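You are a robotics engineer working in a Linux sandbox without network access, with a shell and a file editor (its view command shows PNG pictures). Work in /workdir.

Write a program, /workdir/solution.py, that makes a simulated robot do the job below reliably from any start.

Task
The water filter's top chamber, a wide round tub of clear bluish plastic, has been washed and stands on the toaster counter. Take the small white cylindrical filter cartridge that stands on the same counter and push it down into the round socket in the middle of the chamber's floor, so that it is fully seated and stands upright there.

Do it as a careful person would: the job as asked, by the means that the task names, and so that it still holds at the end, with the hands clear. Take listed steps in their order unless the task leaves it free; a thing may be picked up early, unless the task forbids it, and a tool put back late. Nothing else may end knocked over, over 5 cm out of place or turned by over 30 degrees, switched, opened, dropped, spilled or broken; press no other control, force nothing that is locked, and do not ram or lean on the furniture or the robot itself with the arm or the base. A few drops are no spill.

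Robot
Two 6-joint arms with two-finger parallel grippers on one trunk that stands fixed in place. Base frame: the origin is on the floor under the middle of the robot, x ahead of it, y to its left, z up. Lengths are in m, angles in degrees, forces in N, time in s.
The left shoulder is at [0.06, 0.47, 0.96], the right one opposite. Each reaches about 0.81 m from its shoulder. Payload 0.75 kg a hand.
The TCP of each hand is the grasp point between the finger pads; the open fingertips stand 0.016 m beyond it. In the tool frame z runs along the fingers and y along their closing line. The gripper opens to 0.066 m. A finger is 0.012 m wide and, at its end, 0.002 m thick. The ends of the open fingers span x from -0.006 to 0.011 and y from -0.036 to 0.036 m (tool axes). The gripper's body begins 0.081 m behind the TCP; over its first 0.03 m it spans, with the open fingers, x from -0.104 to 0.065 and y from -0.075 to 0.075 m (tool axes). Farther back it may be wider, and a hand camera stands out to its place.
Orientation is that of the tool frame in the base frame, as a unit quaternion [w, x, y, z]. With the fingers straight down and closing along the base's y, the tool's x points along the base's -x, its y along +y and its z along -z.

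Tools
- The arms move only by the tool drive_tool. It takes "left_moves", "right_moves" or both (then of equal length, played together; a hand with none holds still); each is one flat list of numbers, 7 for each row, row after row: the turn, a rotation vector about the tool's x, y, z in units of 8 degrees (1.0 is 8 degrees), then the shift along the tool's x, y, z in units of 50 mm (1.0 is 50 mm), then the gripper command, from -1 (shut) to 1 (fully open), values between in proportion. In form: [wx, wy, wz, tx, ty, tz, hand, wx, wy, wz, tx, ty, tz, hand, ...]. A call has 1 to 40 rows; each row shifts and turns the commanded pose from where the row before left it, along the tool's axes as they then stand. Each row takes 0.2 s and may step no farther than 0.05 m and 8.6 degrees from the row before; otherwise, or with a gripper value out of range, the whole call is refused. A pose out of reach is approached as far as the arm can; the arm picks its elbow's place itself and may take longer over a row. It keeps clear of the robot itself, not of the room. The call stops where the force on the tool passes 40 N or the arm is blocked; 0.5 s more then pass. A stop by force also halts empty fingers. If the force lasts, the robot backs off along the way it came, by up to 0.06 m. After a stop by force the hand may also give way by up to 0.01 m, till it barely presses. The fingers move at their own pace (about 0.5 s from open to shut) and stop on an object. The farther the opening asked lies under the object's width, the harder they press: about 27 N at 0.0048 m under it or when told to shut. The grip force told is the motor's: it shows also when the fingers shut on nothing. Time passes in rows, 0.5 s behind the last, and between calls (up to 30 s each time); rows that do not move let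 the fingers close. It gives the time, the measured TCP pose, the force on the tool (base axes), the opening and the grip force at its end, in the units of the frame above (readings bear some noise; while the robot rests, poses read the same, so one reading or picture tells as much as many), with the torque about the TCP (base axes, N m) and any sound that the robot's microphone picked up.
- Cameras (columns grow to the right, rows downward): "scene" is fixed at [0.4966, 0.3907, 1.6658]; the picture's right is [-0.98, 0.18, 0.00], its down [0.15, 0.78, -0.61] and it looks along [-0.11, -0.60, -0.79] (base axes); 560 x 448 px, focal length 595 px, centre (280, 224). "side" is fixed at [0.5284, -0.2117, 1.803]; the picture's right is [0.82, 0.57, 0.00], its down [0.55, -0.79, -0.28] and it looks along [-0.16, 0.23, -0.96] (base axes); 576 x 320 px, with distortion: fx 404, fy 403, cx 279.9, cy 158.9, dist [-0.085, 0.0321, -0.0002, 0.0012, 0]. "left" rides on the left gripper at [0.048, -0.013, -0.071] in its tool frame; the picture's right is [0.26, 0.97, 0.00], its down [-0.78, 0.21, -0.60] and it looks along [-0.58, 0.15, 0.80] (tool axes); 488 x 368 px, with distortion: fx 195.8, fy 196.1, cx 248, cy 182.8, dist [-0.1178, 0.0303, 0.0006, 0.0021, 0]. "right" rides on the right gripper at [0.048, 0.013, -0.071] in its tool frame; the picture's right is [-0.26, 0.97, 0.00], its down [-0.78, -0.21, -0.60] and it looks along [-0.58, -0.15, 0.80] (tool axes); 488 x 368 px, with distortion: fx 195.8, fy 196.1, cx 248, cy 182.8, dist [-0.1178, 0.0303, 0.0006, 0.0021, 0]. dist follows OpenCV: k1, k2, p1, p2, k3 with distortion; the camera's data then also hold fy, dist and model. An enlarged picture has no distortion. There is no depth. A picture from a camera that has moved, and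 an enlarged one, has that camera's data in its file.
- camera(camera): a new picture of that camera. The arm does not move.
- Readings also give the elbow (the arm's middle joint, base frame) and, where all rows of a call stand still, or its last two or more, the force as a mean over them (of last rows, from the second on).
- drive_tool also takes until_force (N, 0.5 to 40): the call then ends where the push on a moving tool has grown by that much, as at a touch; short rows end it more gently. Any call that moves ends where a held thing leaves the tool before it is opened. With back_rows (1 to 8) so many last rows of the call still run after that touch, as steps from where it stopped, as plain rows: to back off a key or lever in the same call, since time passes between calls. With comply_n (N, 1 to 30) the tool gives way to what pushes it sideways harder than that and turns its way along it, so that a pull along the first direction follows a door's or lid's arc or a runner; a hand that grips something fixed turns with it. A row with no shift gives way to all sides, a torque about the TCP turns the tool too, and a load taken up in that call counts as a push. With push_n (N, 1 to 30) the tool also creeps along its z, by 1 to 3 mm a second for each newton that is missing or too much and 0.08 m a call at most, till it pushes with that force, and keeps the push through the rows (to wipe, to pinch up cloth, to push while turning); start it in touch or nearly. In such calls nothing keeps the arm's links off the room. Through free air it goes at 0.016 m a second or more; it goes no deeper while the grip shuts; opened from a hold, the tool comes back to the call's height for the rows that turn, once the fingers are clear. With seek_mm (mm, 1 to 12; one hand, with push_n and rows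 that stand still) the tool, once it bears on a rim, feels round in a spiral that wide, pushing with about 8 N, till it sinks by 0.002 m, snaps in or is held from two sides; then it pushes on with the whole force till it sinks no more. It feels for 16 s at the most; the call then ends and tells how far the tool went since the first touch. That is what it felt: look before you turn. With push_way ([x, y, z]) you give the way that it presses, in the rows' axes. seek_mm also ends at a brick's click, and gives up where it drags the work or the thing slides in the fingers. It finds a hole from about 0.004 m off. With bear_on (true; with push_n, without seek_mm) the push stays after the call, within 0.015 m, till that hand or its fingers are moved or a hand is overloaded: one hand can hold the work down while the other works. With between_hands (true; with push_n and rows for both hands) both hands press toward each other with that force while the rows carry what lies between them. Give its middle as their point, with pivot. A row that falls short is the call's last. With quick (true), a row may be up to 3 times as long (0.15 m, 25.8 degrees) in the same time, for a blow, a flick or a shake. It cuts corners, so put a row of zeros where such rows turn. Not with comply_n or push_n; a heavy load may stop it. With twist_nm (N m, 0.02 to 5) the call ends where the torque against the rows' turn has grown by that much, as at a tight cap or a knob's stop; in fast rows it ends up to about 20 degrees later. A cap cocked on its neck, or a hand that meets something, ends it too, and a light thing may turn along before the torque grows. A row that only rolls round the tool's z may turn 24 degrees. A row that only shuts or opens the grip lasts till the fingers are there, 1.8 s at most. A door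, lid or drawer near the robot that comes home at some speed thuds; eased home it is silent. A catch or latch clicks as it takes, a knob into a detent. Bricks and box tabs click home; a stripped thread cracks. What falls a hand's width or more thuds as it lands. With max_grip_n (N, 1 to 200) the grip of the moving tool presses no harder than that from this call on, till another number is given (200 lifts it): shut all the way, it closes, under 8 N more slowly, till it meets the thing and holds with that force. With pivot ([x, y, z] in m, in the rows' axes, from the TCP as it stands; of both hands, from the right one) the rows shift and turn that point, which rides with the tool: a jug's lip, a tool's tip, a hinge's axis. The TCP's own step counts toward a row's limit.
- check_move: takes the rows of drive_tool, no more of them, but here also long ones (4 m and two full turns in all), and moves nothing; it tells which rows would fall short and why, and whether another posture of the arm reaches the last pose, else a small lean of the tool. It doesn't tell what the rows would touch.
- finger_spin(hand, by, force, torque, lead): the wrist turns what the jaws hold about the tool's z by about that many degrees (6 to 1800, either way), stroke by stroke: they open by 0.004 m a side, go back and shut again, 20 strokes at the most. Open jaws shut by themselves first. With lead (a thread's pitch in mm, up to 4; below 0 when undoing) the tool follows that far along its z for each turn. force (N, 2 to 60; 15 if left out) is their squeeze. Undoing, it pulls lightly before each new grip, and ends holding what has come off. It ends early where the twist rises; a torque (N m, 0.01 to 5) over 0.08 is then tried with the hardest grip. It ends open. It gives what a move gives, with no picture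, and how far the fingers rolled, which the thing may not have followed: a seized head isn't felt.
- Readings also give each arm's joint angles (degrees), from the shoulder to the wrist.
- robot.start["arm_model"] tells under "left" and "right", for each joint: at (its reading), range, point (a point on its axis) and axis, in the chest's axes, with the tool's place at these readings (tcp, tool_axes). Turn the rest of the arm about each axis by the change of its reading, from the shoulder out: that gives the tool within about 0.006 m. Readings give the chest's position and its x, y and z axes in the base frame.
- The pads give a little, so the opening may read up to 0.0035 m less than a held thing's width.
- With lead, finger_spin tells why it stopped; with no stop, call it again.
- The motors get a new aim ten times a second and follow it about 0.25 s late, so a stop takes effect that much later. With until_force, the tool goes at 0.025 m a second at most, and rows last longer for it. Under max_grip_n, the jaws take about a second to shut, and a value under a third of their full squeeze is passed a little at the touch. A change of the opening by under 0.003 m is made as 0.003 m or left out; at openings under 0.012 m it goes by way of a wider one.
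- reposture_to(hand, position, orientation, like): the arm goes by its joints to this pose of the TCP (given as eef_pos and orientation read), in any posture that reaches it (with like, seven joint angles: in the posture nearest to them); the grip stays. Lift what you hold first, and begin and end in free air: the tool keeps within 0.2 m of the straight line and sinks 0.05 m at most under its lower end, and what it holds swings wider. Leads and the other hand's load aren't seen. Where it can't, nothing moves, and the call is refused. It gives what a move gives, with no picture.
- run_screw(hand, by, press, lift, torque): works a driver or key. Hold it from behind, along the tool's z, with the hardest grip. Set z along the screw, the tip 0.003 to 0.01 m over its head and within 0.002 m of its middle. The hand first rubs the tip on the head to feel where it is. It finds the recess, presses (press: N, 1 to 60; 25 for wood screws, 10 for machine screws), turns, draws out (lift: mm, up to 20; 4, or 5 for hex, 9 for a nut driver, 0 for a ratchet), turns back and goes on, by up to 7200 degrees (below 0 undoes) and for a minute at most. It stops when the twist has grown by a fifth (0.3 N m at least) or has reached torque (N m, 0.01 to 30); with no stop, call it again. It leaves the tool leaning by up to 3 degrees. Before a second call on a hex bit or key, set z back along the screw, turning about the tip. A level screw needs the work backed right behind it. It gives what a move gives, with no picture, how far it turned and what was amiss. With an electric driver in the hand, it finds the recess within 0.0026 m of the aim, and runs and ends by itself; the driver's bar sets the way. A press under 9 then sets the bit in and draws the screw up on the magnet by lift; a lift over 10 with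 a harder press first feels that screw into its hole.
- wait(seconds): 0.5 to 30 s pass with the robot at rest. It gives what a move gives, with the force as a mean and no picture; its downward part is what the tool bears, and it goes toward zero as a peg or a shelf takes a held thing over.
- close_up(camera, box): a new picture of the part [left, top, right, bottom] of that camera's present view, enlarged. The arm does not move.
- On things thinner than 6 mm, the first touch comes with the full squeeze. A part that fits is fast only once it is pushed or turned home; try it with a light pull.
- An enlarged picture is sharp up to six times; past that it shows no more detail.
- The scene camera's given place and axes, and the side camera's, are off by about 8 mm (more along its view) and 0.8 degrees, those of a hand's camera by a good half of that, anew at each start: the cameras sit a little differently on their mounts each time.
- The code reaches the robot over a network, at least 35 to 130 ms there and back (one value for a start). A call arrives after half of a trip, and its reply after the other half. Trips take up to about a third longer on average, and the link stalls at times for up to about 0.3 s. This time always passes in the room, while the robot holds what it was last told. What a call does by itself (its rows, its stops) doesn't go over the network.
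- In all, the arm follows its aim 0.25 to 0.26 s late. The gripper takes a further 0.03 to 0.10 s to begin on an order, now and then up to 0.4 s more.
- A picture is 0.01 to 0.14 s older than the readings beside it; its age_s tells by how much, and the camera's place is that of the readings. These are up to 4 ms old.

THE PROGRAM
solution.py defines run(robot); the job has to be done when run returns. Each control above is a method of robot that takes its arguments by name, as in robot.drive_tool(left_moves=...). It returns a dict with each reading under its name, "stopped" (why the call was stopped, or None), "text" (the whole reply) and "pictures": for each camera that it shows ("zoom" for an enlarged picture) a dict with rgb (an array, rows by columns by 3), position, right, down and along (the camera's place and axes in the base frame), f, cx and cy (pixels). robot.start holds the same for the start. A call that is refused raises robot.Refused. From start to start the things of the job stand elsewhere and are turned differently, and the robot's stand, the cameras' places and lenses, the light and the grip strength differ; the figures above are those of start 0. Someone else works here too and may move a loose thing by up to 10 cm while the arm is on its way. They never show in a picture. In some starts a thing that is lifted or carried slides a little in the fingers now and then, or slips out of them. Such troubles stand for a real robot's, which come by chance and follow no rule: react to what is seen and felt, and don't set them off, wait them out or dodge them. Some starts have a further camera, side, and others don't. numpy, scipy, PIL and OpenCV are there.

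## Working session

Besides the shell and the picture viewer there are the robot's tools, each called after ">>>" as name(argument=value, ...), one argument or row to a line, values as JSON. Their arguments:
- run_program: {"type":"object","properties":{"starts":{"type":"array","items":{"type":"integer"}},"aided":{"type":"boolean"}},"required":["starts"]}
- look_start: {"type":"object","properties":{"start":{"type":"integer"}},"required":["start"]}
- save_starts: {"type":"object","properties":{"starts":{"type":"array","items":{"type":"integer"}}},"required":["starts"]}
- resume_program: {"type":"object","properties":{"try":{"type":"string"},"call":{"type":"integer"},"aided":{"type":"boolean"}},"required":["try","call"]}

Start 0 reads:
time: 0.0
left_eef_pos: [0.2829, 0.0668, 1.1357]
left_orientation: [-0.003, 0.001, 1.0, 0.006]
left_contact_force: [1.5, 0.5, 0.1]
left_wrist_torque: [-0.03, 0.03, -0.02]
left_gripper_width: 0.066
left_gripper_force: 0.1
left_joint angles: [61.1, 29.6, 0.0, 31.8, 0.0, 119.4, 60.9]
left_elbow: [0.1572, 0.2951, 1.1919]
right_eef_pos: [0.2878, -0.2066, 1.1371]
right_orientation: [-0.003, -0.001, 1.0, -0.004]
right_contact_force: [0.5, 0.7, 1.2]
right_wrist_torque: [-0.07, 0.08, 0.0]
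right_gripper_width: 0.066
right_gripper_force: 0.0
right_joint angles: [49.1, 0.2, 0.0, 74.9, 0.1, 105.5, 49.0]
right_elbow: [0.0991, -0.4239, 1.2599]
chest position: [0.0, -0.0, 0.9602]
chest axes: [[1.0, -0.0004, 0.0], [0.0004, 1.0, 0.0], [0.0, 0.0, 1.0]]
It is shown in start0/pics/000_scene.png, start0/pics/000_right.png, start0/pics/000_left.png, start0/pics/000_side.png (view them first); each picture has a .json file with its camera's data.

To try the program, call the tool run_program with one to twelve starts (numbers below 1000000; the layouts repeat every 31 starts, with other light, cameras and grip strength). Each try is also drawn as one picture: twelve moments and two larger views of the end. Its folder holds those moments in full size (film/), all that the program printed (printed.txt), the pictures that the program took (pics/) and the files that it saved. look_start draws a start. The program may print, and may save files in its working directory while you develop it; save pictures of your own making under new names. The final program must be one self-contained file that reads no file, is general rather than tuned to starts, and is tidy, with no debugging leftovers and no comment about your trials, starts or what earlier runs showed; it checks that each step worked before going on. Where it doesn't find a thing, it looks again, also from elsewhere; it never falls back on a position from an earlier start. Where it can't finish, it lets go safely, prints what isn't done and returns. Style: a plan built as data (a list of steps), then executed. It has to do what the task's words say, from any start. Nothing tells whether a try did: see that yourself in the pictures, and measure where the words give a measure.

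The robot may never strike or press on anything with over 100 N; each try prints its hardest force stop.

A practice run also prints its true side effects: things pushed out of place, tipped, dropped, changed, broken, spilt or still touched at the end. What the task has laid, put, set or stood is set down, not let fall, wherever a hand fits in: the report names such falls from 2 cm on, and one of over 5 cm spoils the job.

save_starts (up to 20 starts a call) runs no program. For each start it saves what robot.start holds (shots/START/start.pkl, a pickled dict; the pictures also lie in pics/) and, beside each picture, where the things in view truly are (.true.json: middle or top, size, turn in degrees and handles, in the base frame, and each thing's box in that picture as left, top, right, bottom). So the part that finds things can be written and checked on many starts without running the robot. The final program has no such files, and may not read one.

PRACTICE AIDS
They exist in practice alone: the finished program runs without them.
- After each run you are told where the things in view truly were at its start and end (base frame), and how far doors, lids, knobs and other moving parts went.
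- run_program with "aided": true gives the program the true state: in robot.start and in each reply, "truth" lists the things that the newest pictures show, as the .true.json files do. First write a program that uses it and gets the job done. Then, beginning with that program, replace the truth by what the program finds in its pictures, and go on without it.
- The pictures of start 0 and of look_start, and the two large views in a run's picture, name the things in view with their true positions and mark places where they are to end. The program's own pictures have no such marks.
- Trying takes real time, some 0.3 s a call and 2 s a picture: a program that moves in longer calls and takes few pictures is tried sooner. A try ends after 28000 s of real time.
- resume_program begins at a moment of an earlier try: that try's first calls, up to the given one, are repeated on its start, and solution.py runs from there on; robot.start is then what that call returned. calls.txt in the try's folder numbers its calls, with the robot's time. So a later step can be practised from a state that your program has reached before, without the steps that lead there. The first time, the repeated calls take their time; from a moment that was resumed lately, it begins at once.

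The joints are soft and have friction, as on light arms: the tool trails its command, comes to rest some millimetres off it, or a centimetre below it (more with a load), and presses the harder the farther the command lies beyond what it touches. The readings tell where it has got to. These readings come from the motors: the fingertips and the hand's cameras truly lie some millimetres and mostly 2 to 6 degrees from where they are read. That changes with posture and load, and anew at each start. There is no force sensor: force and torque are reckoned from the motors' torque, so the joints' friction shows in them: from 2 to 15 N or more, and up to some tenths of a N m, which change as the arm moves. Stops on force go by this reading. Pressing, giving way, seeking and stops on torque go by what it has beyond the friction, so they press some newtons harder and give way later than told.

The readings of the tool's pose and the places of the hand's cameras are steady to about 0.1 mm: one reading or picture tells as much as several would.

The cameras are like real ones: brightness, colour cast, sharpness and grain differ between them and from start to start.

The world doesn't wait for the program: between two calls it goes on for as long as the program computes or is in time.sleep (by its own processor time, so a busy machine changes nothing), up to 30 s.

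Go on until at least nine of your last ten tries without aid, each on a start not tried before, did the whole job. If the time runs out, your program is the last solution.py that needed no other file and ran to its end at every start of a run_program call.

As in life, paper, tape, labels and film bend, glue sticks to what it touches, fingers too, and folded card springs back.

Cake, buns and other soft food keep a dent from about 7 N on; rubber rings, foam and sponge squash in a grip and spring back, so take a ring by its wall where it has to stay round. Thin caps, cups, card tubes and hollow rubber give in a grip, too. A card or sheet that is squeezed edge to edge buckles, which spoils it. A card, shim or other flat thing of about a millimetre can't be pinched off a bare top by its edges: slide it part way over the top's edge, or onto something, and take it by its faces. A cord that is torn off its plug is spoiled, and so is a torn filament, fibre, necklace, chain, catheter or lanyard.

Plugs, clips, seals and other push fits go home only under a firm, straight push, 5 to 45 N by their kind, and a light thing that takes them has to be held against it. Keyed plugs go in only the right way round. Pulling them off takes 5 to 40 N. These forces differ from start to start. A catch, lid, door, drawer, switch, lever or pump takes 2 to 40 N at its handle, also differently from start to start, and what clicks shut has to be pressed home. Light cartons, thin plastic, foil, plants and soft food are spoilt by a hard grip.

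```bash
cd /workdir; ls -laR . | head -50; cat start0/pics/*.json; nproc; free -g; python3 -c "import cv2, scipy, numpy; print(cv2.__version__, scipy.__version__, numpy.__version__)"
```

```text
.:
total 16
drwxr-xr-x  4 agent agent 4096 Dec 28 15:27 .
drwxr-xr-x 22 root  root  4096 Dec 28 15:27 ..
drwxr-xr-x  2 agent agent 4096 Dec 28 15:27 pics
drwxr-xr-x  3 agent agent 4096 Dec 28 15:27 start0

./pics:
total 8
drwxr-xr-x 2 agent agent 4096 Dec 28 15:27 .
drwxr-xr-x 4 agent agent 4096 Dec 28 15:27 ..

./start0:
total 12
drwxr-xr-x 3 agent agent 4096 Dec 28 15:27 .
drwxr-xr-x 4 agent agent 4096 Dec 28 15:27 ..
drwxr-xr-x 2 agent agent 4096 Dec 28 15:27 pics

./start0/pics:
total 1128
drwxr-xr-x 2 agent agent   4096 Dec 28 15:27 .
drwxr-xr-x 3 agent agent   4096 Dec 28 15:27 ..
-rw-r--r-- 1 agent agent    274 Jan  1  1970 000_left.json
-rw-r--r-- 1 agent agent 240645 Jan  1  1970 000_left.png
-rw-r--r-- 1 agent agent    279 Jan  1  1970 000_right.json
-rw-r--r-- 1 agent agent 278035 Jan  1  1970 000_right.png
-rw-r--r-- 1 agent agent    198 Jan  1  1970 000_scene.json
-rw-r--r-- 1 agent agent 340362 Jan  1  1970 000_scene.png
-rw-r--r-- 1 agent agent    274 Jan  1  1970 000_side.json
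-rw-r--r-- 1 agent agent 262146 Jan  1  1970 000_side.png
{"position": [0.2352, 0.0534, 1.2065], "right": [-0.2537, 0.9672, 0.012], "down": [0.7798, 0.1972, 0.594], "along": [0.5722, 0.1601, -0.8043], "f": 195.8, "cx": 248.0, "cy": 182.8, "fy": 196.1, "dist": [-0.1178, 0.0303, 0.0006, 0.0021, 0], "model": "radial", "age_s": 0.087}{"position": [0.2398, -0.1942, 1.2083], "right": [0.2553, 0.9668, -0.0092], "down": [0.7801, -0.2003, 0.5927], "along": [0.5712, -0.1585, -0.8054], "f": 195.8, "cx": 248.0, "cy": 182.8, "fy": 196.1, "dist": [-0.1178, 0.0303, 0.0006, 0.0021, 0], "model": "radial", "age_s": 0.106}{"position": [0.4966, 0.3907, 1.6658], "right": [-0.9828, 0.1847, 0.0], "down": [0.1459, 0.7765, -0.6129], "along": [-0.1132, -0.6024, -0.7901], "f": 594.8, "cx": 280.0, "cy": 224.0, "age_s": 0.115}{"position": [0.5284, -0.2117, 1.803], "right": [0.8224, 0.5689, 0.0], "down": [0.5454, -0.7885, -0.2842], "along": [-0.1617, 0.2337, -0.9588], "f": 404.0, "cx": 279.9, "cy": 158.9, "fy": 403.0, "dist": [-0.085, 0.0321, -0.0002, 0.0012, 0], "model": "radial", "age_s": 0.09}2
               total        used        free      shared  buff/cache   available
Mem:               3           0           3           0           0           3
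Swap:              0           0           0
4.12.0 1.16.1 2.3.5
```

View /workdir/start0/pics/000_scene.png

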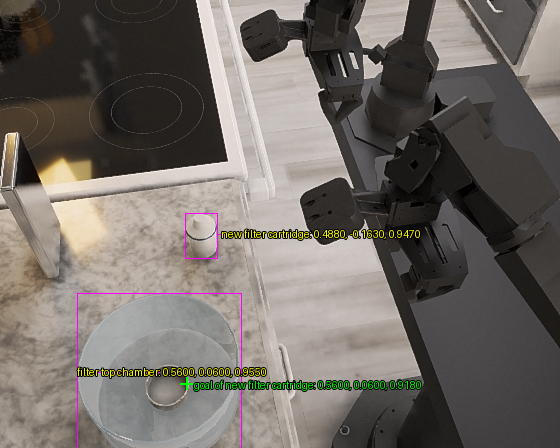

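View /workdir/start0/pics/000_right.png

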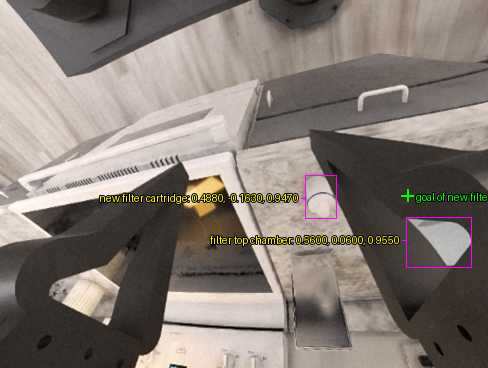

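View /workdir/start0/pics/000_left.png

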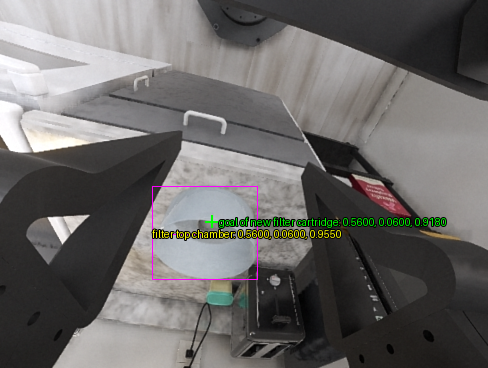

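View /workdir/start0/pics/000_side.png

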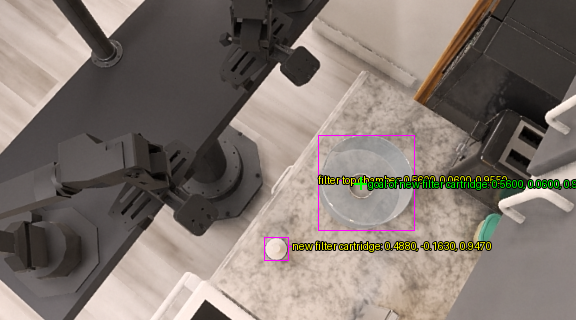

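>>> save_starts(
  starts=[0,1,2,3,4,5,6,7,8,9,10,11,12,13,14,15,16,17,18,19],
)

```text
shots/0: start.pkl, pics/000_scene.true.json, pics/000_right.true.json, pics/000_left.true.json, pics/000_side.true.json
shots/1: start.pkl, pics/000_scene.true.json, pics/000_right.true.json, pics/000_left.true.json, pics/000_side.true.json
shots/2: start.pkl, pics/000_scene.true.json, pics/000_right.true.json, pics/000_left.true.json, pics/000_side.true.json
shots/3: start.pkl, pics/000_scene.true.json, pics/000_right.true.json, pics/000_left.true.json, pics/000_side.true.json
shots/4: start.pkl, pics/000_scene.true.json, pics/000_right.true.json, pics/000_left.true.json, pics/000_side.true.json
shots/5: start.pkl, pics/000_scene.true.json, pics/000_right.true.json, pics/000_left.true.json, pics/000_side.true.json
shots/6: start.pkl, pics/000_scene.true.json, pics/000_right.true.json, pics/000_left.true.json, pics/000_side.true.json
shots/7: start.pkl, pics/000_scene.true.json, pics/000_right.true.json, pics/000_left.true.json, pics/000_side.true.json
shots/8: start.pkl, pics/000_scene.true.json, pics/000_right.true.json, pics/000_left.true.json, pics/000_side.true.json
shots/9: start.pkl, pics/000_scene.true.json, pics/000_right.true.json, pics/000_left.true.json, pics/000_side.true.json
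shots/10: start.pkl, pics/000_scene.true.json, pics/000_right.true.json, pics/000_left.true.json, pics/000_side.true.json
shots/11: start.pkl, pics/000_scene.true.json, pics/000_right.true.json, pics/000_left.true.json, pics/000_side.true.json
shots/12: start.pkl, pics/000_scene.true.json, pics/000_right.true.json, pics/000_left.true.json, pics/000_side.true.json
shots/13: start.pkl, pics/000_scene.true.json, pics/000_right.true.json, pics/000_left.true.json, pics/000_side.true.json
shots/14: start.pkl, pics/000_scene.true.json, pics/000_right.true.json, pics/000_left.true.json, pics/000_side.true.json
shots/15: start.pkl, pics/000_scene.true.json, pics/000_right.true.json, pics/000_left.true.json, pics/000_side.true.json
shots/16: start.pkl, pics/000_scene.true.json, pics/000_right.true.json, pics/000_left.true.json, pics/000_side.true.json
shots/17: start.pkl, pics/000_scene.true.json, pics/000_right.true.json, pics/000_left.true.json, pics/000_side.true.json
shots/18: start.pkl, pics/000_scene.true.json, pics/000_right.true.json, pics/000_left.true.json, pics/000_side.true.json
shots/19: start.pkl, pics/000_scene.true.json, pics/000_right.true.json, pics/000_left.true.json, pics/000_side.true.json
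```

```bash
cd /workdir; ls shots shots/0 shots/0/pics; for f in shots/0/pics/*.true.json; do echo $f; cat $f; echo; done; python3 -c "
import pickle
d=pickle.load(open('shots/0/start.pkl','rb'))
for k,v in d.items():
    if k=='pictures':
        for c,p in v.items(): print(c,{a:(b.shape if a=='rgb' else b) for a,b in p.items()})
    else: print(k,repr(v))
"
```

```text
shots:
0
1
10
11
12
13
14
15
16
17
18
19
2
3
4
5
6
7
8
9

shots/0:
pics
start.pkl

shots/0/pics:
000_left.json
000_left.png
000_left.true.json
000_right.json
000_right.png
000_right.true.json
000_scene.json
000_scene.png
000_scene.true.json
000_side.json
000_side.png
000_side.true.json
shots/0/pics/000_left.true.json
{"time_s": 0.0, "things": [{"name": "new filter cartridge", "centre": [0.488, -0.163, 0.947], "size": [0.044, 0.044, 0.075], "yaw": -91.0, "tilt": 0, "foot_top_z": [0.91, 0.985]}, {"name": "filter cartridge socket", "top": [0.56, 0.06, 0.918], "size": [0.05, 0.05], "yaw": 180.0}, {"name": "filter top chamber", "centre": [0.56, 0.06, 0.955], "size": [0.192, 0.192, 0.09], "yaw": 180.0, "tilt": 0, "foot_top_z": [0.91, 1.0], "box": [152, 186, 257, 279]}]}
shots/0/pics/000_right.true.json
{"time_s": 0.0, "things": [{"name": "new filter cartridge", "centre": [0.488, -0.163, 0.947], "size": [0.044, 0.044, 0.075], "yaw": -91.0, "tilt": 0, "foot_top_z": [0.91, 0.985], "box": [305, 175, 336, 218]}, {"name": "filter cartridge socket", "top": [0.56, 0.06, 0.918], "size": [0.05, 0.05], "yaw": 180.0}, {"name": "filter top chamber", "centre": [0.56, 0.06, 0.955], "size": [0.192, 0.192, 0.09], "yaw": 180.0, "tilt": 0, "foot_top_z": [0.91, 1.0], "box": [406, 217, 471, 267]}]}
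shots/0/pics/000_scene.true.json
{"time_s": 0.0, "things": [{"name": "new filter cartridge", "centre": [0.488, -0.163, 0.947], "size": [0.044, 0.044, 0.075], "yaw": -91.0, "tilt": 0, "foot_top_z": [0.91, 0.985], "box": [185, 213, 217, 258]}, {"name": "filter cartridge socket", "top": [0.56, 0.06, 0.918], "size": [0.05, 0.05], "yaw": 180.0}, {"name": "filter top chamber", "centre": [0.56, 0.06, 0.955], "size": [0.192, 0.192, 0.09], "yaw": 180.0, "tilt": 0, "foot_top_z": [0.91, 1.0], "box": [77, 293, 241, 448]}]}
shots/0/pics/000_side.true.json
{"time_s": 0.0, "things": [{"name": "new filter cartridge", "centre": [0.488, -0.163, 0.947], "size": [0.044, 0.044, 0.075], "yaw": -91.0, "tilt": 0, "foot_top_z": [0.91, 0.985], "box": [264, 237, 288, 260]}, {"name": "filter cartridge socket", "top": [0.56, 0.06, 0.918], "size": [0.05, 0.05], "yaw": 180.0}, {"name": "filter top chamber", "centre": [0.56, 0.06, 0.955], "size": [0.192, 0.192, 0.09], "yaw": 180.0, "tilt": 0, "foot_top_z": [0.91, 1.0], "box": [318, 135, 414, 230]}]}
stopped None
text 'time: 0.0\nleft_eef_pos: [0.2829, 0.0668, 1.1357]\nleft_orientation: [-0.003, 0.001, 1.0, 0.006]\nleft_contact_force: [1.5, 0.5, 0.1]\nleft_wrist_torque: [-0.03, 0.03, -0.02]\nleft_gripper_width: 0.066\nleft_gripper_force: 0.1\nleft_joint angles: [61.1, 29.6, 0.0, 31.8, 0.0, 119.4, 60.9]\nleft_elbow: [0.1572, 0.2951, 1.1919]\nright_eef_pos: [0.2878, -0.2066, 1.1371]\nright_orientation: [-0.003, -0.001, 1.0, -0.004]\nright_contact_force: [0.5, 0.7, 1.2]\nright_wrist_torque: [-0.07, 0.08, 0.0]\nright_gripper_width: 0.066\nright_gripper_force: 0.0\nright_joint angles: [49.1, 0.2, 0.0, 74.9, 0.1, 105.5, 49.0]\nright_elbow: [0.0991, -0.4239, 1.2599]\nchest position: [0.0, -0.0, 0.9602]\nchest axes: [[1.0, -0.0004, 0.0], [0.0004, 1.0, 0.0], [0.0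, 0.0, 1.0]]'
time 0.0
left_eef_pos [0.2829, 0.0668, 1.1357]
left_orientation [-0.003, 0.001, 1.0, 0.006]
left_contact_force [1.5, 0.5, 0.1]
left_wrist_torque [-0.03, 0.03, -0.02]
left_gripper_width 0.066
left_gripper_force 0.1
left_joint angles [61.1, 29.6, 0.0, 31.8, 0.0, 119.4, 60.9]
left_elbow [0.1572, 0.2951, 1.1919]
right_eef_pos [0.2878, -0.2066, 1.1371]
right_orientation [-0.003, -0.001, 1.0, -0.004]
right_contact_force [0.5, 0.7, 1.2]
right_wrist_torque [-0.07, 0.08, 0.0]
right_gripper_width 0.066
right_gripper_force 0.0
right_joint angles [49.1, 0.2, 0.0, 74.9, 0.1, 105.5, 49.0]
right_elbow [0.0991, -0.4239, 1.2599]
chest position [0.0, -0.0, 0.9602]
chest axes [[1.0, -0.0004, 0.0], [0.0004, 1.0, 0.0], [0.0, 0.0, 1.0]]
scene {'position': array([0.4966, 0.3907, 1.6658]), 'right': array([-0.9828,  0.1847,  0.    ]), 'down': array([ 0.1459,  0.7765, -0.6129]), 'along': array([-0.1132, -0.6024, -0.7901]), 'f': 594.8, 'cx': 280.0, 'cy': 224.0, 'age_s': 0.115, 'rgb': (448, 560, 3)}
right {'position': array([ 0.2398, -0.1942,  1.2083]), 'right': array([ 0.2553,  0.9668, -0.0092]), 'down': array([ 0.7801, -0.2003,  0.5927]), 'along': array([ 0.5712, -0.1585, -0.8054]), 'f': 195.8, 'cx': 248.0, 'cy': 182.8, 'fy': 196.1, 'dist': array([-0.1178,  0.0303,  0.0006,  0.0021,  0.    ]), 'model': 'radial', 'age_s': 0.106, 'rgb': (368, 488, 3)}
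left {'position': array([0.2352, 0.0534, 1.2065]), 'right': array([-0.2537,  0.9672,  0.012 ]), 'down': array([0.7798, 0.1972, 0.594 ]), 'along': array([ 0.5722,  0.1601, -0.8043]), 'f': 195.8, 'cx': 248.0, 'cy': 182.8, 'fy': 196.1, 'dist': array([-0.1178,  0.0303,  0.0006,  0.0021,  0.    ]), 'model': 'radial', 'age_s': 0.087, 'rgb': (368, 488, 3)}
side {'position': array([ 0.5284, -0.2117,  1.803 ]), 'right': array([0.8224, 0.5689, 0.    ]), 'down': array([ 0.5454, -0.7885, -0.2842]), 'along': array([-0.1617,  0.2337, -0.9588]), 'f': 404.0, 'cx': 279.9, 'cy': 158.9, 'fy': 403.0, 'dist': array([-0.085 ,  0.0321, -0.0002,  0.0012,  0.    ]), 'model': 'radial', 'age_s': 0.09, 'rgb': (320, 576, 3)}
arm_model {'left': {'at': [61.07, 29.55, 0.01, 31.78, -0.02, 119.41, 60.93], 'range': [[-175.0, 175.0], [-104.0, 70.0], [0.0, 0.0], [2.0, 178.0], [-175.0, 175.0], [-105.0, 126.0], [-175.0, 175.0]], 'point': [[0.06, 0.47, -0.0481], [0.06, 0.47, 0.0], [0.06, 0.47, 0.0], [0.1566, 0.2952, 0.2316], [0.2415, 0.1416, 0.3275], [0.284, 0.0648, 0.3755], [0.2833, 0.066, 0.2708]], 'axis': [[0.0, 0.0, -1.0], [0.8752, 0.4837, 0.0], [0.0, 0.0, 0.0], [0.8752, 0.4837, 0.0], [-0.4244, 0.768, -0.4797], [0.8752, 0.4838, 0.0003], [0.006, -0.0115, 0.9999]], 'slides': [False, False, False, False, False, False, False], 'tcp': [0.2828, 0.0671, 0.1758], 'tool_axes': [[-1.0, 0.0015, 0.0053], [0.0015, 0.9999, 0.0114], [-0.0052, 0.0114, -0.9999]]}, 'right': {'at': [49.15, 0.18, 0.0, 74.94, 0.06, 105.46, 49.04], 'range': [[-175.0, 175.0], [-104.0, 70.0], [0.0, 0.0], [2.0, 178.0], [-175.0, 175.0], [-105.0, 126.0], [-175.0, 175.0]], 'point': [[0.06, -0.47, -0.048], [0.06, -0.47, 0.0], [0.06, -0.47, 0.0], [0.0996, -0.4243, 0.2998], [0.226, -0.2781, 0.3512], [0.2892, -0.205, 0.3769], [0.2884, -0.2057, 0.2721]],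 'axis': [[0.0, 0.0, 1.0], [-0.7564, 0.6541, 0.0], [0.0, 0.0, 0.0], [-0.7564, 0.6541, 0.0], [0.6322, 0.731, 0.2569], [-0.7566, 0.6539, 0.0009], [-0.0072, -0.0069, -1.0]], 'slides': [False, False, False, False, False, False, False], 'tcp': [0.2878, -0.2063, 0.1771], 'tool_axes': [[-1.0, -0.0014, 0.0064], [-0.0014, 1.0, -0.0069], [-0.0064, -0.0069, -1.0]]}}
```

```bash
cd /workdir; cat > summ.py <<'E'
import pickle,json,sys,os,numpy as np
for s in sorted(int(x) for x in os.listdir('shots')):
    d=pickle.load(open(f'shots/{s}/start.pkl','rb'))
    t=json.load(open(f'shots/{s}/pics/000_scene.true.json'))['things']
    T={x['name']:x for x in t}
    c=T.get('new filter cartridge');k=T.get('filter top chamber');so=T.get('filter cartridge socket')
    print(s,'cart',c and (c['centre'],c['size'],c.get('box')),'tub',k and (k['centre'],k['size'],k.get('box')),so and (so['top'],so['size']),[n for n in T if 'filter' not in n])
    print('    ',list(d['pictures']),d['left_eef_pos'],d['right_eef_pos'],d['chest position'],d['pictures']['scene']['position'],d['pictures']['scene']['f'],d['pictures']['scene']['rgb'].shape, d['pictures']['left']['f'], d['pictures']['left']['rgb'].shape)
E
python3 summ.py
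python3 -c "
import pickle,numpy as np,cv2
ims=[]
for s in range(20):
    d=pickle.load(open(f'shots/{s}/start.pkl','rb'))
    im=cv2.resize(d['pictures']['scene']['rgb'],(400,320));cv2.putText(im,str(s),(5,20),0,0.7,(255,0,0),2);ims.append(im)
m=np.vstack([np.hstack(ims[i*5:i*5+5]) for i in range(4)])
cv2.imwrite('m_scene.png',m[...,::-1])
"
```

```text
0 cart ([0.488, -0.163, 0.947], [0.044, 0.044, 0.075], [185, 213, 217, 258]) tub ([0.56, 0.06, 0.955], [0.192, 0.192, 0.09], [77, 293, 241, 448]) ([0.56, 0.06, 0.918], [0.05, 0.05]) []
     ['scene', 'right', 'left', 'side'] [0.2829, 0.0668, 1.1357] [0.2878, -0.2066, 1.1371] [0.0, -0.0, 0.9602] [0.4966 0.3907 1.6658] 594.8 (448, 560, 3) 195.8 (368, 488, 3)
1 cart ([0.588, -0.281, 0.947], [0.044, 0.044, 0.075], [185, 217, 207, 250]) tub None ([0.56, 0.01, 0.918], [0.05, 0.05]) ['microwave popcorn button', 'microwave one minute button', 'microwave four minute button', 'microwave plus ten seconds button', 'microwave door']
     ['scene', 'right', 'left', 'side'] [0.3009, 0.4697, 1.1672] [0.1918, -0.7048, 1.1645] [0.0, 0.0, 0.9601] [0.2247 0.5031 1.954 ] 615.4 (448, 560, 3) 195.8 (368, 488, 3)
2 cart ([0.614, -0.17, 0.947], [0.044, 0.044, 0.075], [121, 262, 158, 321]) tub ([0.56, 0.01, 0.955], [0.192, 0.192, 0.09], [88, 288, 274, 448]) ([0.56, 0.01, 0.918], [0.05, 0.05]) []
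     ['scene', 'right', 'left', 'side'] [0.2855, 0.0541, 1.1347] [0.3071, -0.176, 1.1368] [0.0, -0.0, 0.9599] [0.5507 0.5284 1.4352] 615.4 (448, 560, 3) 195.8 (368, 488, 3)
3 cart ([0.468, -0.134, 0.947], [0.044, 0.044, 0.075], [213, 253, 248, 307]) tub ([0.56, 0.01, 0.955], [0.192, 0.192, 0.09], [78, 283, 252, 448]) ([0.56, 0.01, 0.918], [0.05, 0.05]) ['microwave three minute button', 'microwave six minute button', 'microwave plus sixty seconds button', 'microwave start button']
     ['scene', 'right', 'left', 'side'] [0.2854, 0.0548, 1.1346] [0.2843, -0.2113, 1.1372] [-0.0002, 0.0002, 0.9599] [0.5296 0.4723 1.5464] 615.4 (448, 560, 3) 195.8 (368, 488, 3)
4 cart ([0.505, -0.16, 0.947], [0.044, 0.044, 0.075], [198, 207, 222, 240]) tub ([0.56, 0.06, 0.955], [0.192, 0.192, 0.09], [164, 263, 276, 383]) ([0.56, 0.06, 0.918], [0.05, 0.05]) []
     ['scene', 'right', 'left', 'side'] [0.2847, 0.0591, 1.1357] [0.3071, -0.1765, 1.137] [-0.0001, -0.0001, 0.9597] [0.6486 0.5308 1.9676] 615.4 (448, 560, 3) 195.8 (368, 488, 3)
5 cart ([0.681, -0.155, 0.947], [0.044, 0.044, 0.075], [187, 218, 217, 264]) tub ([0.66, 0.11, 0.955], [0.192, 0.192, 0.09], [70, 296, 231, 448]) ([0.66, 0.11, 0.918], [0.05, 0.05]) []
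     ['scene', 'right', 'left', 'side'] [0.2759, 0.09, 1.1357] [0.3104, -0.1702, 1.1371] [0.0, 0.0, 0.96] [0.4066 0.5104 1.6146] 604.5 (448, 560, 3) 195.8 (368, 488, 3)
6 cart ([0.486, -0.284, 0.947], [0.044, 0.044, 0.075], [284, 378, 314, 415]) tub None ([0.56, 0.01, 0.918], [0.05, 0.05]) ['microwave popcorn button', 'microwave one minute button', 'microwave potato button', 'microwave two minute button', 'microwave four minute button', 'microwave drink button', 'microwave five minute button', 'microwave three minute button', 'microwave plus ten seconds button', 'microwave door', 'microwave six minute button', 'microwave plus thirty seconds button', 'microwave stop button', 'microwave plus sixty seconds button']
     ['scene', 'right', 'left', 'side'] [0.3972, 0.47, 1.1332] [0.31, -0.2809, 1.1373] [-0.0001, 0.0, 0.96] [ 0.4946 -0.5351  1.684 ] 455.6 (448, 560, 3) 195.8 (368, 488, 3)
7 cart ([0.569, -0.171, 0.947], [0.044, 0.044, 0.075], [367, 356, 409, 408]) tub ([0.56, 0.01, 0.955], [0.192, 0.192, 0.09], [320, 182, 469, 331]) ([0.56, 0.01, 0.918], [0.05, 0.05]) ['microwave drink button']
     ['scene', 'right', 'left', 'side'] [0.2846, 0.0601, 1.1356] [0.2878, -0.2063, 1.1369] [0.0, 0.0001, 0.9599] [ 0.4998 -0.5089  1.6412] 615.4 (448, 560, 3) 195.8 (368, 488, 3)
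8 cart ([0.609, -0.225, 0.947], [0.044, 0.044, 0.075], [230, 221, 252, 254]) tub ([0.56, 0.06, 0.955], [0.192, 0.192, 0.09], [146, 295, 255, 412]) ([0.56, 0.06, 0.918], [0.05, 0.05]) ['microwave drink button', 'microwave three minute button', 'microwave six minute button', 'microwave potato button', 'microwave plus sixty seconds button']
     ['scene', 'right', 'left', 'side'] [0.2817, 0.074, 1.136] [0.2774, -0.2205, 1.1372] [-0.0, 0.0001, 0.96] [0.2418 0.532  1.9624] 615.4 (448, 560, 3) 195.8 (368, 488, 3)
9 cart ([0.588, -0.188, 0.947], [0.044, 0.044, 0.075], [339, 340, 367, 380]) tub None ([0.61, 0.01, 0.918], [0.05, 0.05]) ['microwave popcorn button', 'microwave one minute button', 'microwave potato button', 'microwave two minute button', 'microwave four minute button', 'microwave drink button', 'microwave five minute button', 'microwave three minute button', 'microwave plus ten seconds button', 'microwave six minute button', 'microwave plus thirty seconds button', 'microwave door', 'microwave stop button', 'microwave plus sixty seconds button']
     ['scene', 'right', 'left', 'side'] [0.3971, 0.4697, 1.1337] [0.3016, -0.1866, 1.1368] [-0.0001, -0.0002, 0.9598] [ 0.3748 -0.809   1.7925] 615.4 (448, 560, 3) 195.8 (368, 488, 3)
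10 cart ([0.453, -0.135, 0.947], [0.044, 0.044, 0.075], [278, 260, 311, 311]) tub ([0.56, 0.01, 0.955], [0.192, 0.192, 0.09], [116, 275, 274, 438]) ([0.56, 0.01, 0.918], [0.05, 0.05]) []
     ['scene', 'right', 'left', 'side'] [0.2823, 0.0671, 1.1359] [0.2986, -0.1903, 1.1372] [0.0, -0.0, 0.96] [0.3822 0.4763 1.5769] 615.4 (448, 560, 3) 195.8 (368, 488, 3)
11 cart ([0.555, -0.151, 0.947], [0.044, 0.044, 0.075], [78, 260, 108, 302]) tub ([0.61, 0.01, 0.955], [0.192, 0.192, 0.09], [25, 281, 162, 412]) ([0.61, 0.01, 0.918], [0.05, 0.05]) ['microwave popcorn button', 'microwave potato button', 'microwave one minute button', 'microwave two minute button', 'microwave drink button', 'microwave four minute button', 'microwave three minute button', 'microwave five minute button', 'microwave plus ten seconds button', 'microwave six minute button', 'microwave plus thirty seconds button', 'microwave door', 'microwave stop button']
     ['scene', 'right', 'left', 'side'] [0.3002, 0.4699, 1.1581] [0.31, -0.1714, 1.1367] [-0.0002, 0.0001, 0.96] [0.7605 0.6879 1.6252] 590.0 (448, 560, 3) 195.8 (368, 488, 3)
12 cart ([0.648, -0.183, 0.947], [0.044, 0.044, 0.075], [110, 244, 149, 294]) tub ([0.56, 0.01, 0.955], [0.192, 0.192, 0.09], [165, 261, 331, 435]) ([0.56, 0.01, 0.918], [0.05, 0.05]) ['microwave drink button', 'microwave three minute button', 'microwave potato button', 'microwave plus sixty seconds button', 'microwave two minute button', 'microwave popcorn button', 'microwave one minute button', 'microwave four minute button']
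     ['scene', 'right', 'left', 'side'] [0.2775, 0.0854, 1.1356] [0.2913, -0.2017, 1.1624] [-0.0001, -0.0001, 0.96] [0.7061 0.3677 1.6245] 615.4 (448, 560, 3) 195.8 (368, 488, 3)
13 cart ([0.641, -0.192, 0.947], [0.044, 0.044, 0.075], [151, 220, 184, 266]) tub ([0.51, -0.04, 0.955], [0.192, 0.192, 0.09], [116, 272, 272, 439]) ([0.51, -0.04, 0.918], [0.05, 0.05]) ['microwave three minute button', 'microwave six minute button', 'microwave plus sixty seconds button', 'microwave start button', 'toaster cancel button', 'toaster shade dial', 'microwave door release button']
     ['scene', 'right', 'left', 'side'] [0.2835, 0.0639, 1.1359] [0.3144, -0.2767, 1.1733] [-0.0002, 0.0001, 0.9601] [0.2807 0.264  1.6674] 615.4 (448, 560, 3) 195.8 (368, 488, 3)
14 cart ([0.569, -0.126, 0.947], [0.044, 0.044, 0.075], [163, 228, 193, 276]) tub ([0.61, 0.16, 0.955], [0.192, 0.192, 0.09], [116, 302, 284, 448]) ([0.61, 0.16, 0.918], [0.05, 0.05]) []
     ['scene', 'right', 'left', 'side'] [0.2649, 0.1188, 1.1363] [0.3118, -0.1685, 1.1368] [-0.0001, -0.0, 0.9599] [0.6876 0.6072 1.4909] 560.2 (448, 560, 3) 195.8 (368, 488, 3)
15 cart ([0.498, -0.314, 0.947], [0.044, 0.044, 0.075], [230, 223, 253, 261]) tub ([0.51, -0.04, 0.955], [0.192, 0.192, 0.09], [153, 280, 272, 401]) ([0.51, -0.04, 0.918], [0.05, 0.05]) ['microwave door', 'microwave door release button']
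     ['scene', 'right', 'left', 'side'] [0.3006, 0.4694, 1.1688] [0.3046, -0.2874, 1.172] [0.0001, -0.0002, 0.9599] [0.3478 0.6585 1.7314] 615.4 (448, 560, 3) 195.8 (368, 488, 3)
16 cart ([0.651, -0.176, 0.947], [0.044, 0.044, 0.075], [107, 261, 146, 312]) tub ([0.56, 0.01, 0.955], [0.192, 0.192, 0.09], [157, 276, 324, 448]) ([0.56, 0.01, 0.918], [0.05, 0.05]) ['microwave drink button', 'microwave three minute button', 'microwave six minute button', 'microwave potato button', 'microwave plus sixty seconds button', 'microwave two minute button', 'microwave five minute button', 'microwave start button', 'microwave popcorn button', 'microwave plus thirty seconds button', 'microwave one minute button']
     ['scene', 'right', 'left', 'side'] [0.2817, 0.0704, 1.1352] [0.2843, -0.2113, 1.1372] [-0.0001, 0.0, 0.9602] [0.6958 0.3942 1.5959] 615.4 (448, 560, 3) 195.8 (368, 488, 3)
17 cart ([0.596, -0.225, 0.947], [0.044, 0.044, 0.075], [385, 369, 431, 430]) tub None ([0.56, 0.01, 0.918], [0.05, 0.05]) ['microwave popcorn button', 'microwave potato button', 'microwave one minute button', 'microwave two minute button', 'microwave drink button', 'microwave four minute button', 'microwave three minute button', 'microwave five minute button', 'microwave plus ten seconds button', 'microwave six minute button', 'microwave plus thirty seconds button', 'microwave door', 'microwave stop button', 'microwave plus sixty seconds button']
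     ['scene', 'right', 'left', 'side'] [0.3002, 0.47, 1.1585] [0.2912, -0.202, 1.1372] [0.0, 0.0001, 0.9598] [ 0.5202 -0.6134  1.5317] 615.4 (448, 560, 3) 195.8 (368, 488, 3)
18 cart ([0.503, -0.107, 0.947], [0.044, 0.044, 0.075], [203, 215, 227, 249]) tub ([0.56, 0.06, 0.955], [0.192, 0.192, 0.09], [162, 249, 273, 366]) ([0.56, 0.06, 0.918], [0.05, 0.05]) ['microwave drink button', 'microwave six minute button', 'microwave potato button']
     ['scene', 'right', 'left', 'side'] [0.2821, 0.069, 1.1356] [0.2596, -0.1305, 1.1611] [-0.0001, 0.0, 0.9599] [0.6729 0.57   1.9373] 615.4 (448, 560, 3) 195.8 (368, 488, 3)
19 cart ([0.545, -0.174, 0.947], [0.044, 0.044, 0.075], [335, 359, 378, 421]) tub None ([0.61, 0.01, 0.918], [0.05, 0.05]) ['microwave popcorn button', 'microwave potato button', 'microwave one minute button', 'microwave two minute button', 'microwave drink button', 'microwave four minute button', 'microwave three minute button', 'microwave five minute button', 'microwave plus ten seconds button', 'microwave six minute button', 'microwave plus thirty seconds button', 'microwave door', 'microwave stop button', 'microwave plus sixty seconds button']
     ['scene', 'right', 'left', 'side'] [0.3006, 0.4699, 1.1581] [0.286, -0.2094, 1.1374] [-0.0001, -0.0, 0.9601] [ 0.5858 -0.57    1.5188] 615.4 (448, 560, 3) 195.8 (368, 488, 3)
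```

View /workdir/m_scene.png

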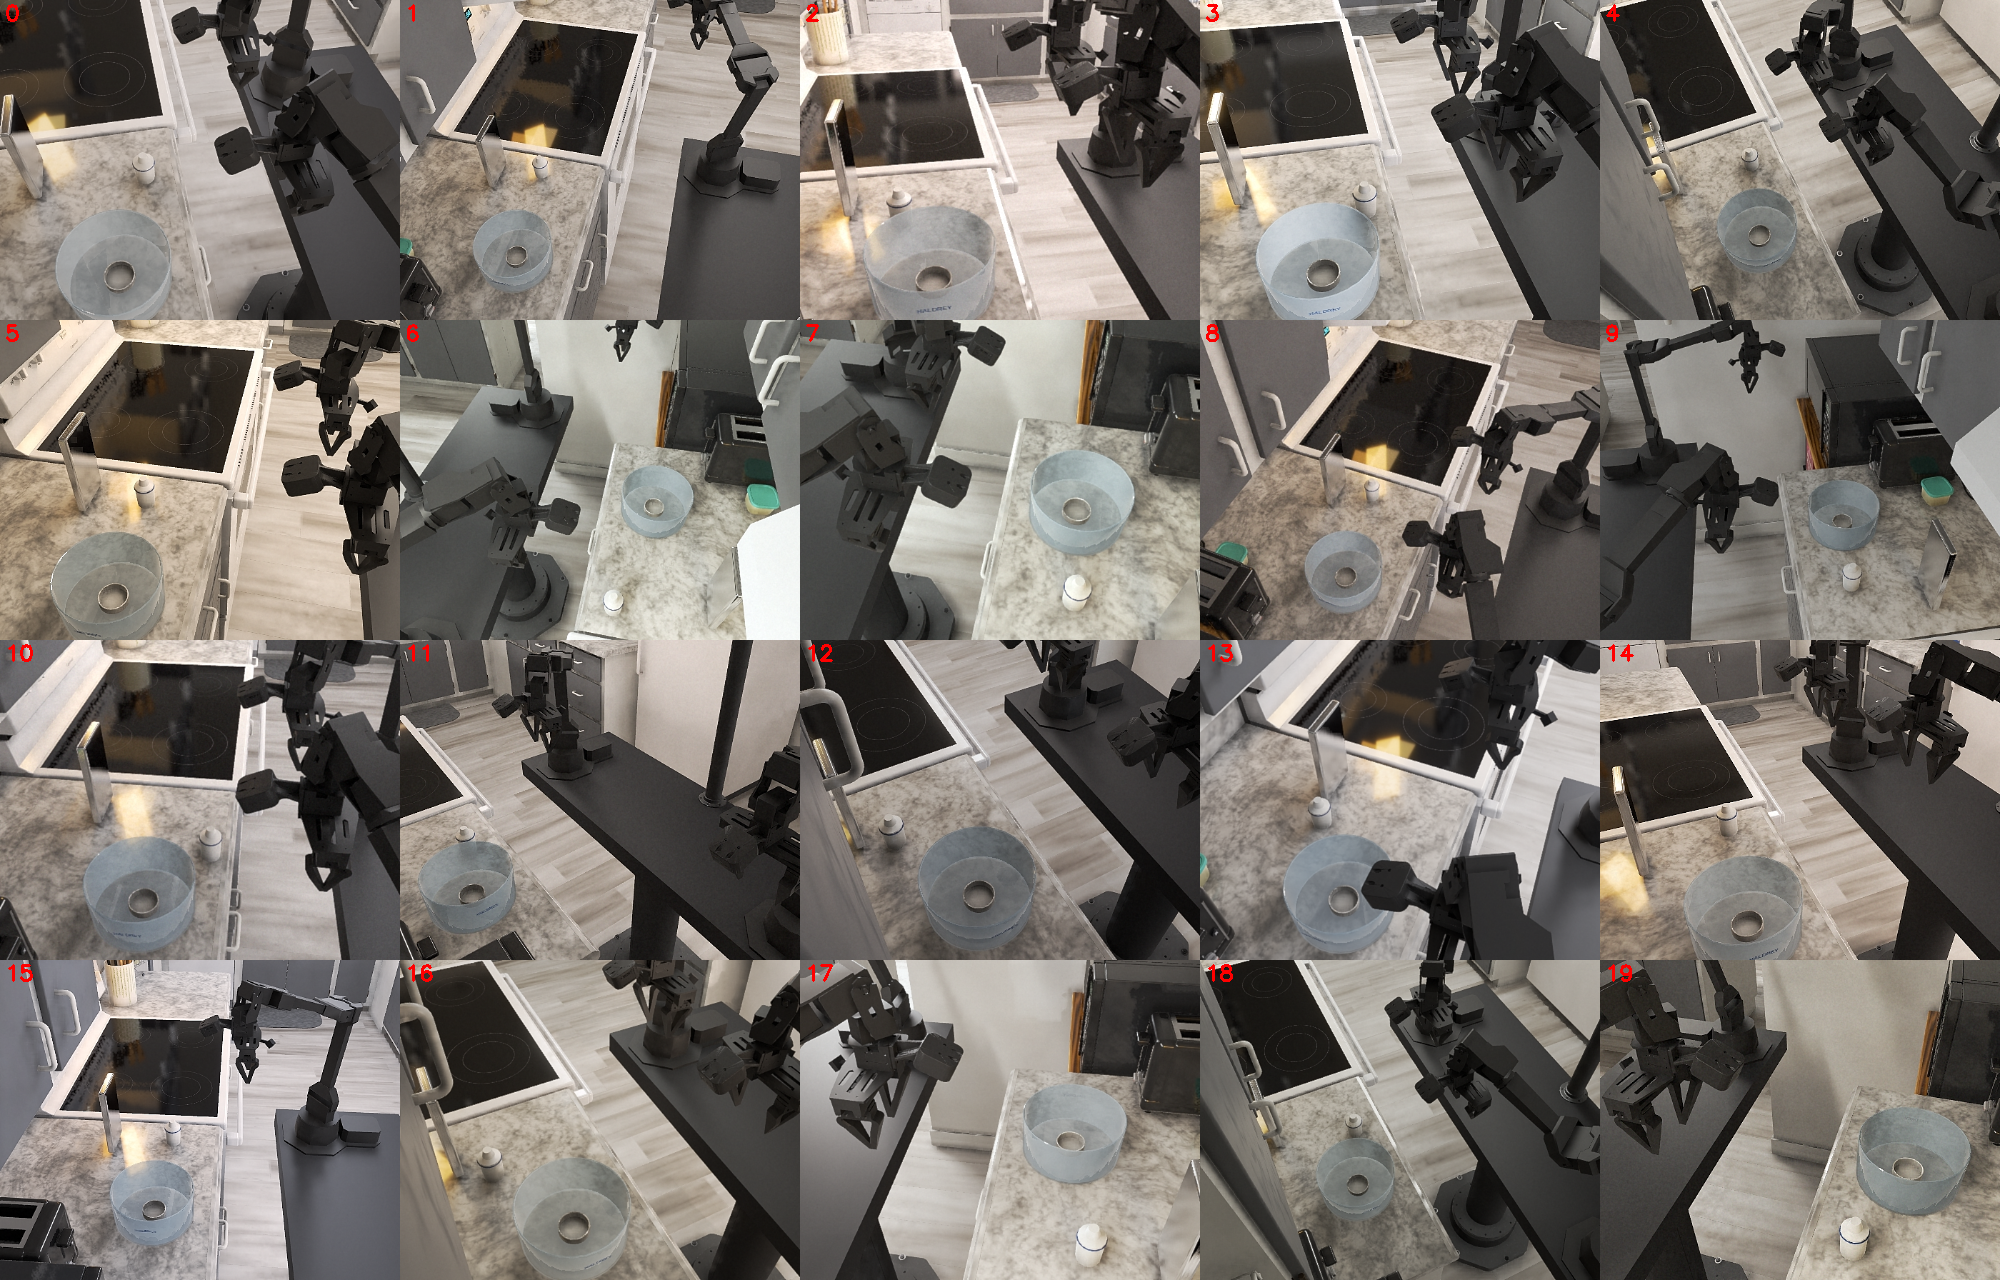

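```bash
cd /workdir; python3 -c "
import pickle,numpy as np,cv2
for cam,sz in (('side',(400,222)),('right',(400,302))):
  ims=[]
  for s in range(20):
    d=pickle.load(open(f'shots/{s}/start.pkl','rb'))
    im=cv2.resize(d['pictures'][cam]['rgb'],sz);cv2.putText(im,str(s),(5,20),0,0.7,(255,0,0),2);ims.append(im)
    if cam=='side': p=d['pictures'][cam];print(s,p['position'],p['along'],p['f'],p['rgb'].shape)
  m=np.vstack([np.hstack(ims[i*5:i*5+5]) for i in range(4)])
  cv2.imwrite(f'm_{cam}.png',m[...,::-1])
"; cat shots/13/pics/000_scene.true.json
```

```text
0 [ 0.5284 -0.2117  1.803 ] [-0.1617  0.2337 -0.9588] 404.0 (320, 576, 3)
1 [ 0.5682 -0.4725  2.1005] [-0.2424  0.1671 -0.9557] 404.0 (320, 576, 3)
2 [ 0.5666 -0.3079  1.7445] [-0.1815  0.3383 -0.9234] 404.0 (320, 576, 3)
3 [ 0.5812 -0.1245  1.7963] [-0.2711  0.1306 -0.9537] 404.0 (320, 576, 3)
4 [ 0.57   -0.2581  1.7689] [-0.1847  0.2982 -0.9365] 404.0 (320, 576, 3)
5 [ 0.5186 -0.3029  1.794 ] [-0.0071  0.382  -0.9241] 404.0 (320, 576, 3)
6 [0.1043 0.1506 1.8883] [ 0.4383 -0.0845 -0.8949] 404.0 (320, 576, 3)
7 [0.5754 0.0962 1.7614] [-0.1288 -0.2886 -0.9487] 404.0 (320, 576, 3)
8 [ 0.3239 -0.2677  1.7836] [ 0.3078  0.2032 -0.9295] 404.0 (320, 576, 3)
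9 [0.3757 0.0933 1.9152] [ 0.1441 -0.2259 -0.9634] 404.0 (320, 576, 3)
10 [ 0.549  -0.1199  1.7994] [-0.2403  0.1264 -0.9624] 404.0 (320, 576, 3)
11 [0.4482 0.1972 1.9071] [ 0.0219 -0.337  -0.9413] 404.0 (320, 576, 3)
12 [ 0.3569 -0.2092  1.7906] [ 0.2148  0.2238 -0.9507] 404.0 (320, 576, 3)
13 [ 0.2994 -0.62    1.5521] [ 0.3421  0.7136 -0.6113] 404.0 (320, 576, 3)
14 [ 0.5775 -0.0488  1.8399] [-0.1775  0.1046 -0.9785] 404.0 (320, 576, 3)
15 [ 0.4341 -0.1163  1.9499] [-0.052  -0.0322 -0.9981] 404.0 (320, 576, 3)
16 [ 0.4151 -0.1234  1.8068] [ 0.125   0.0907 -0.988 ] 404.0 (320, 576, 3)
17 [0.2662 0.056  1.9201] [ 0.2569 -0.1845 -0.9487] 404.0 (320, 576, 3)
18 [ 0.3774 -0.0549  1.8071] [ 0.0936  0.0396 -0.9948] 363.3 (320, 576, 3)
19 [0.6146 0.0139 1.9016] [-0.2703  0.0652 -0.9606] 388.9 (320, 576, 3)
{"time_s": 0.0, "things": [{"name": "new filter cartridge", "centre": [0.641, -0.192, 0.947], "size": [0.044, 0.044, 0.075], "yaw": 25.0, "tilt": 0, "foot_top_z": [0.91, 0.985], "box": [151, 220, 184, 266]}, {"name": "filter cartridge socket", "top": [0.51, -0.04, 0.918], "size": [0.05, 0.05], "yaw": 180.0}, {"name": "filter top chamber", "centre": [0.51, -0.04, 0.955], "size": [0.192, 0.192, 0.09], "yaw": 180.0, "tilt": 0, "foot_top_z": [0.91, 1.0], "box": [116, 272, 272, 439]}, {"name": "microwave three minute button", "centre": [0.53, 0.275, 1.021], "handles": [[0.529, 0.275, 1.021]], "moves": "slides", "axis": [1.0, 0.0, 0.0], "now": -0.0, "shut_open": [0.0, 0.002]}, {"name": "microwave six minute button", "centre": [0.53, 0.275, 0.998], "handles": [[0.529, 0.275, 0.998]], "moves": "slides", "axis": [1.0, 0.0, 0.0], "now": -0.0, "shut_open": [0.0, 0.002]}, {"name": "microwave plus sixty seconds button", "centre": [0.53, 0.275, 0.974], "handles": [[0.529, 0.275, 0.974]],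 "moves": "slides", "axis": [1.0, 0.0, 0.0], "now": -0.0, "shut_open": [0.0, 0.002]}, {"name": "microwave start button", "centre": [0.53, 0.275, 0.946], "handles": [[0.529, 0.275, 0.946]], "moves": "slides", "axis": [1.0, 0.0, 0.0], "now": -0.0, "shut_open": [0.0, 0.002]}, {"name": "toaster cancel button", "centre": [0.651, 0.116, 0.995], "handles": [[0.649, 0.116, 0.995]], "moves": "slides", "axis": [1.0, 0.0, 0.0], "now": -0.0, "shut_open": [0.0, 0.002], "box": [15, 403, 27, 416]}, {"name": "toaster shade dial", "centre": [0.647, 0.152, 0.96], "handles": [[0.643, 0.152, 0.96]], "moves": "turns", "axis": [1.0, 0.0, 0.0], "pivot": [0.653, 0.152, 0.96], "now": 100.0, "shut_open": [0.0, 200.0], "box": [5, 437, 26, 448]}, {"name": "microwave door release button", "centre": [0.53, 0.301, 0.895], "handles": [[0.529, 0.301, 0.895]], "moves": "slides", "axis": [1.0, 0.0, 0.0], "now": -0.0, "shut_open": [0.0, 0.002]}]}
```

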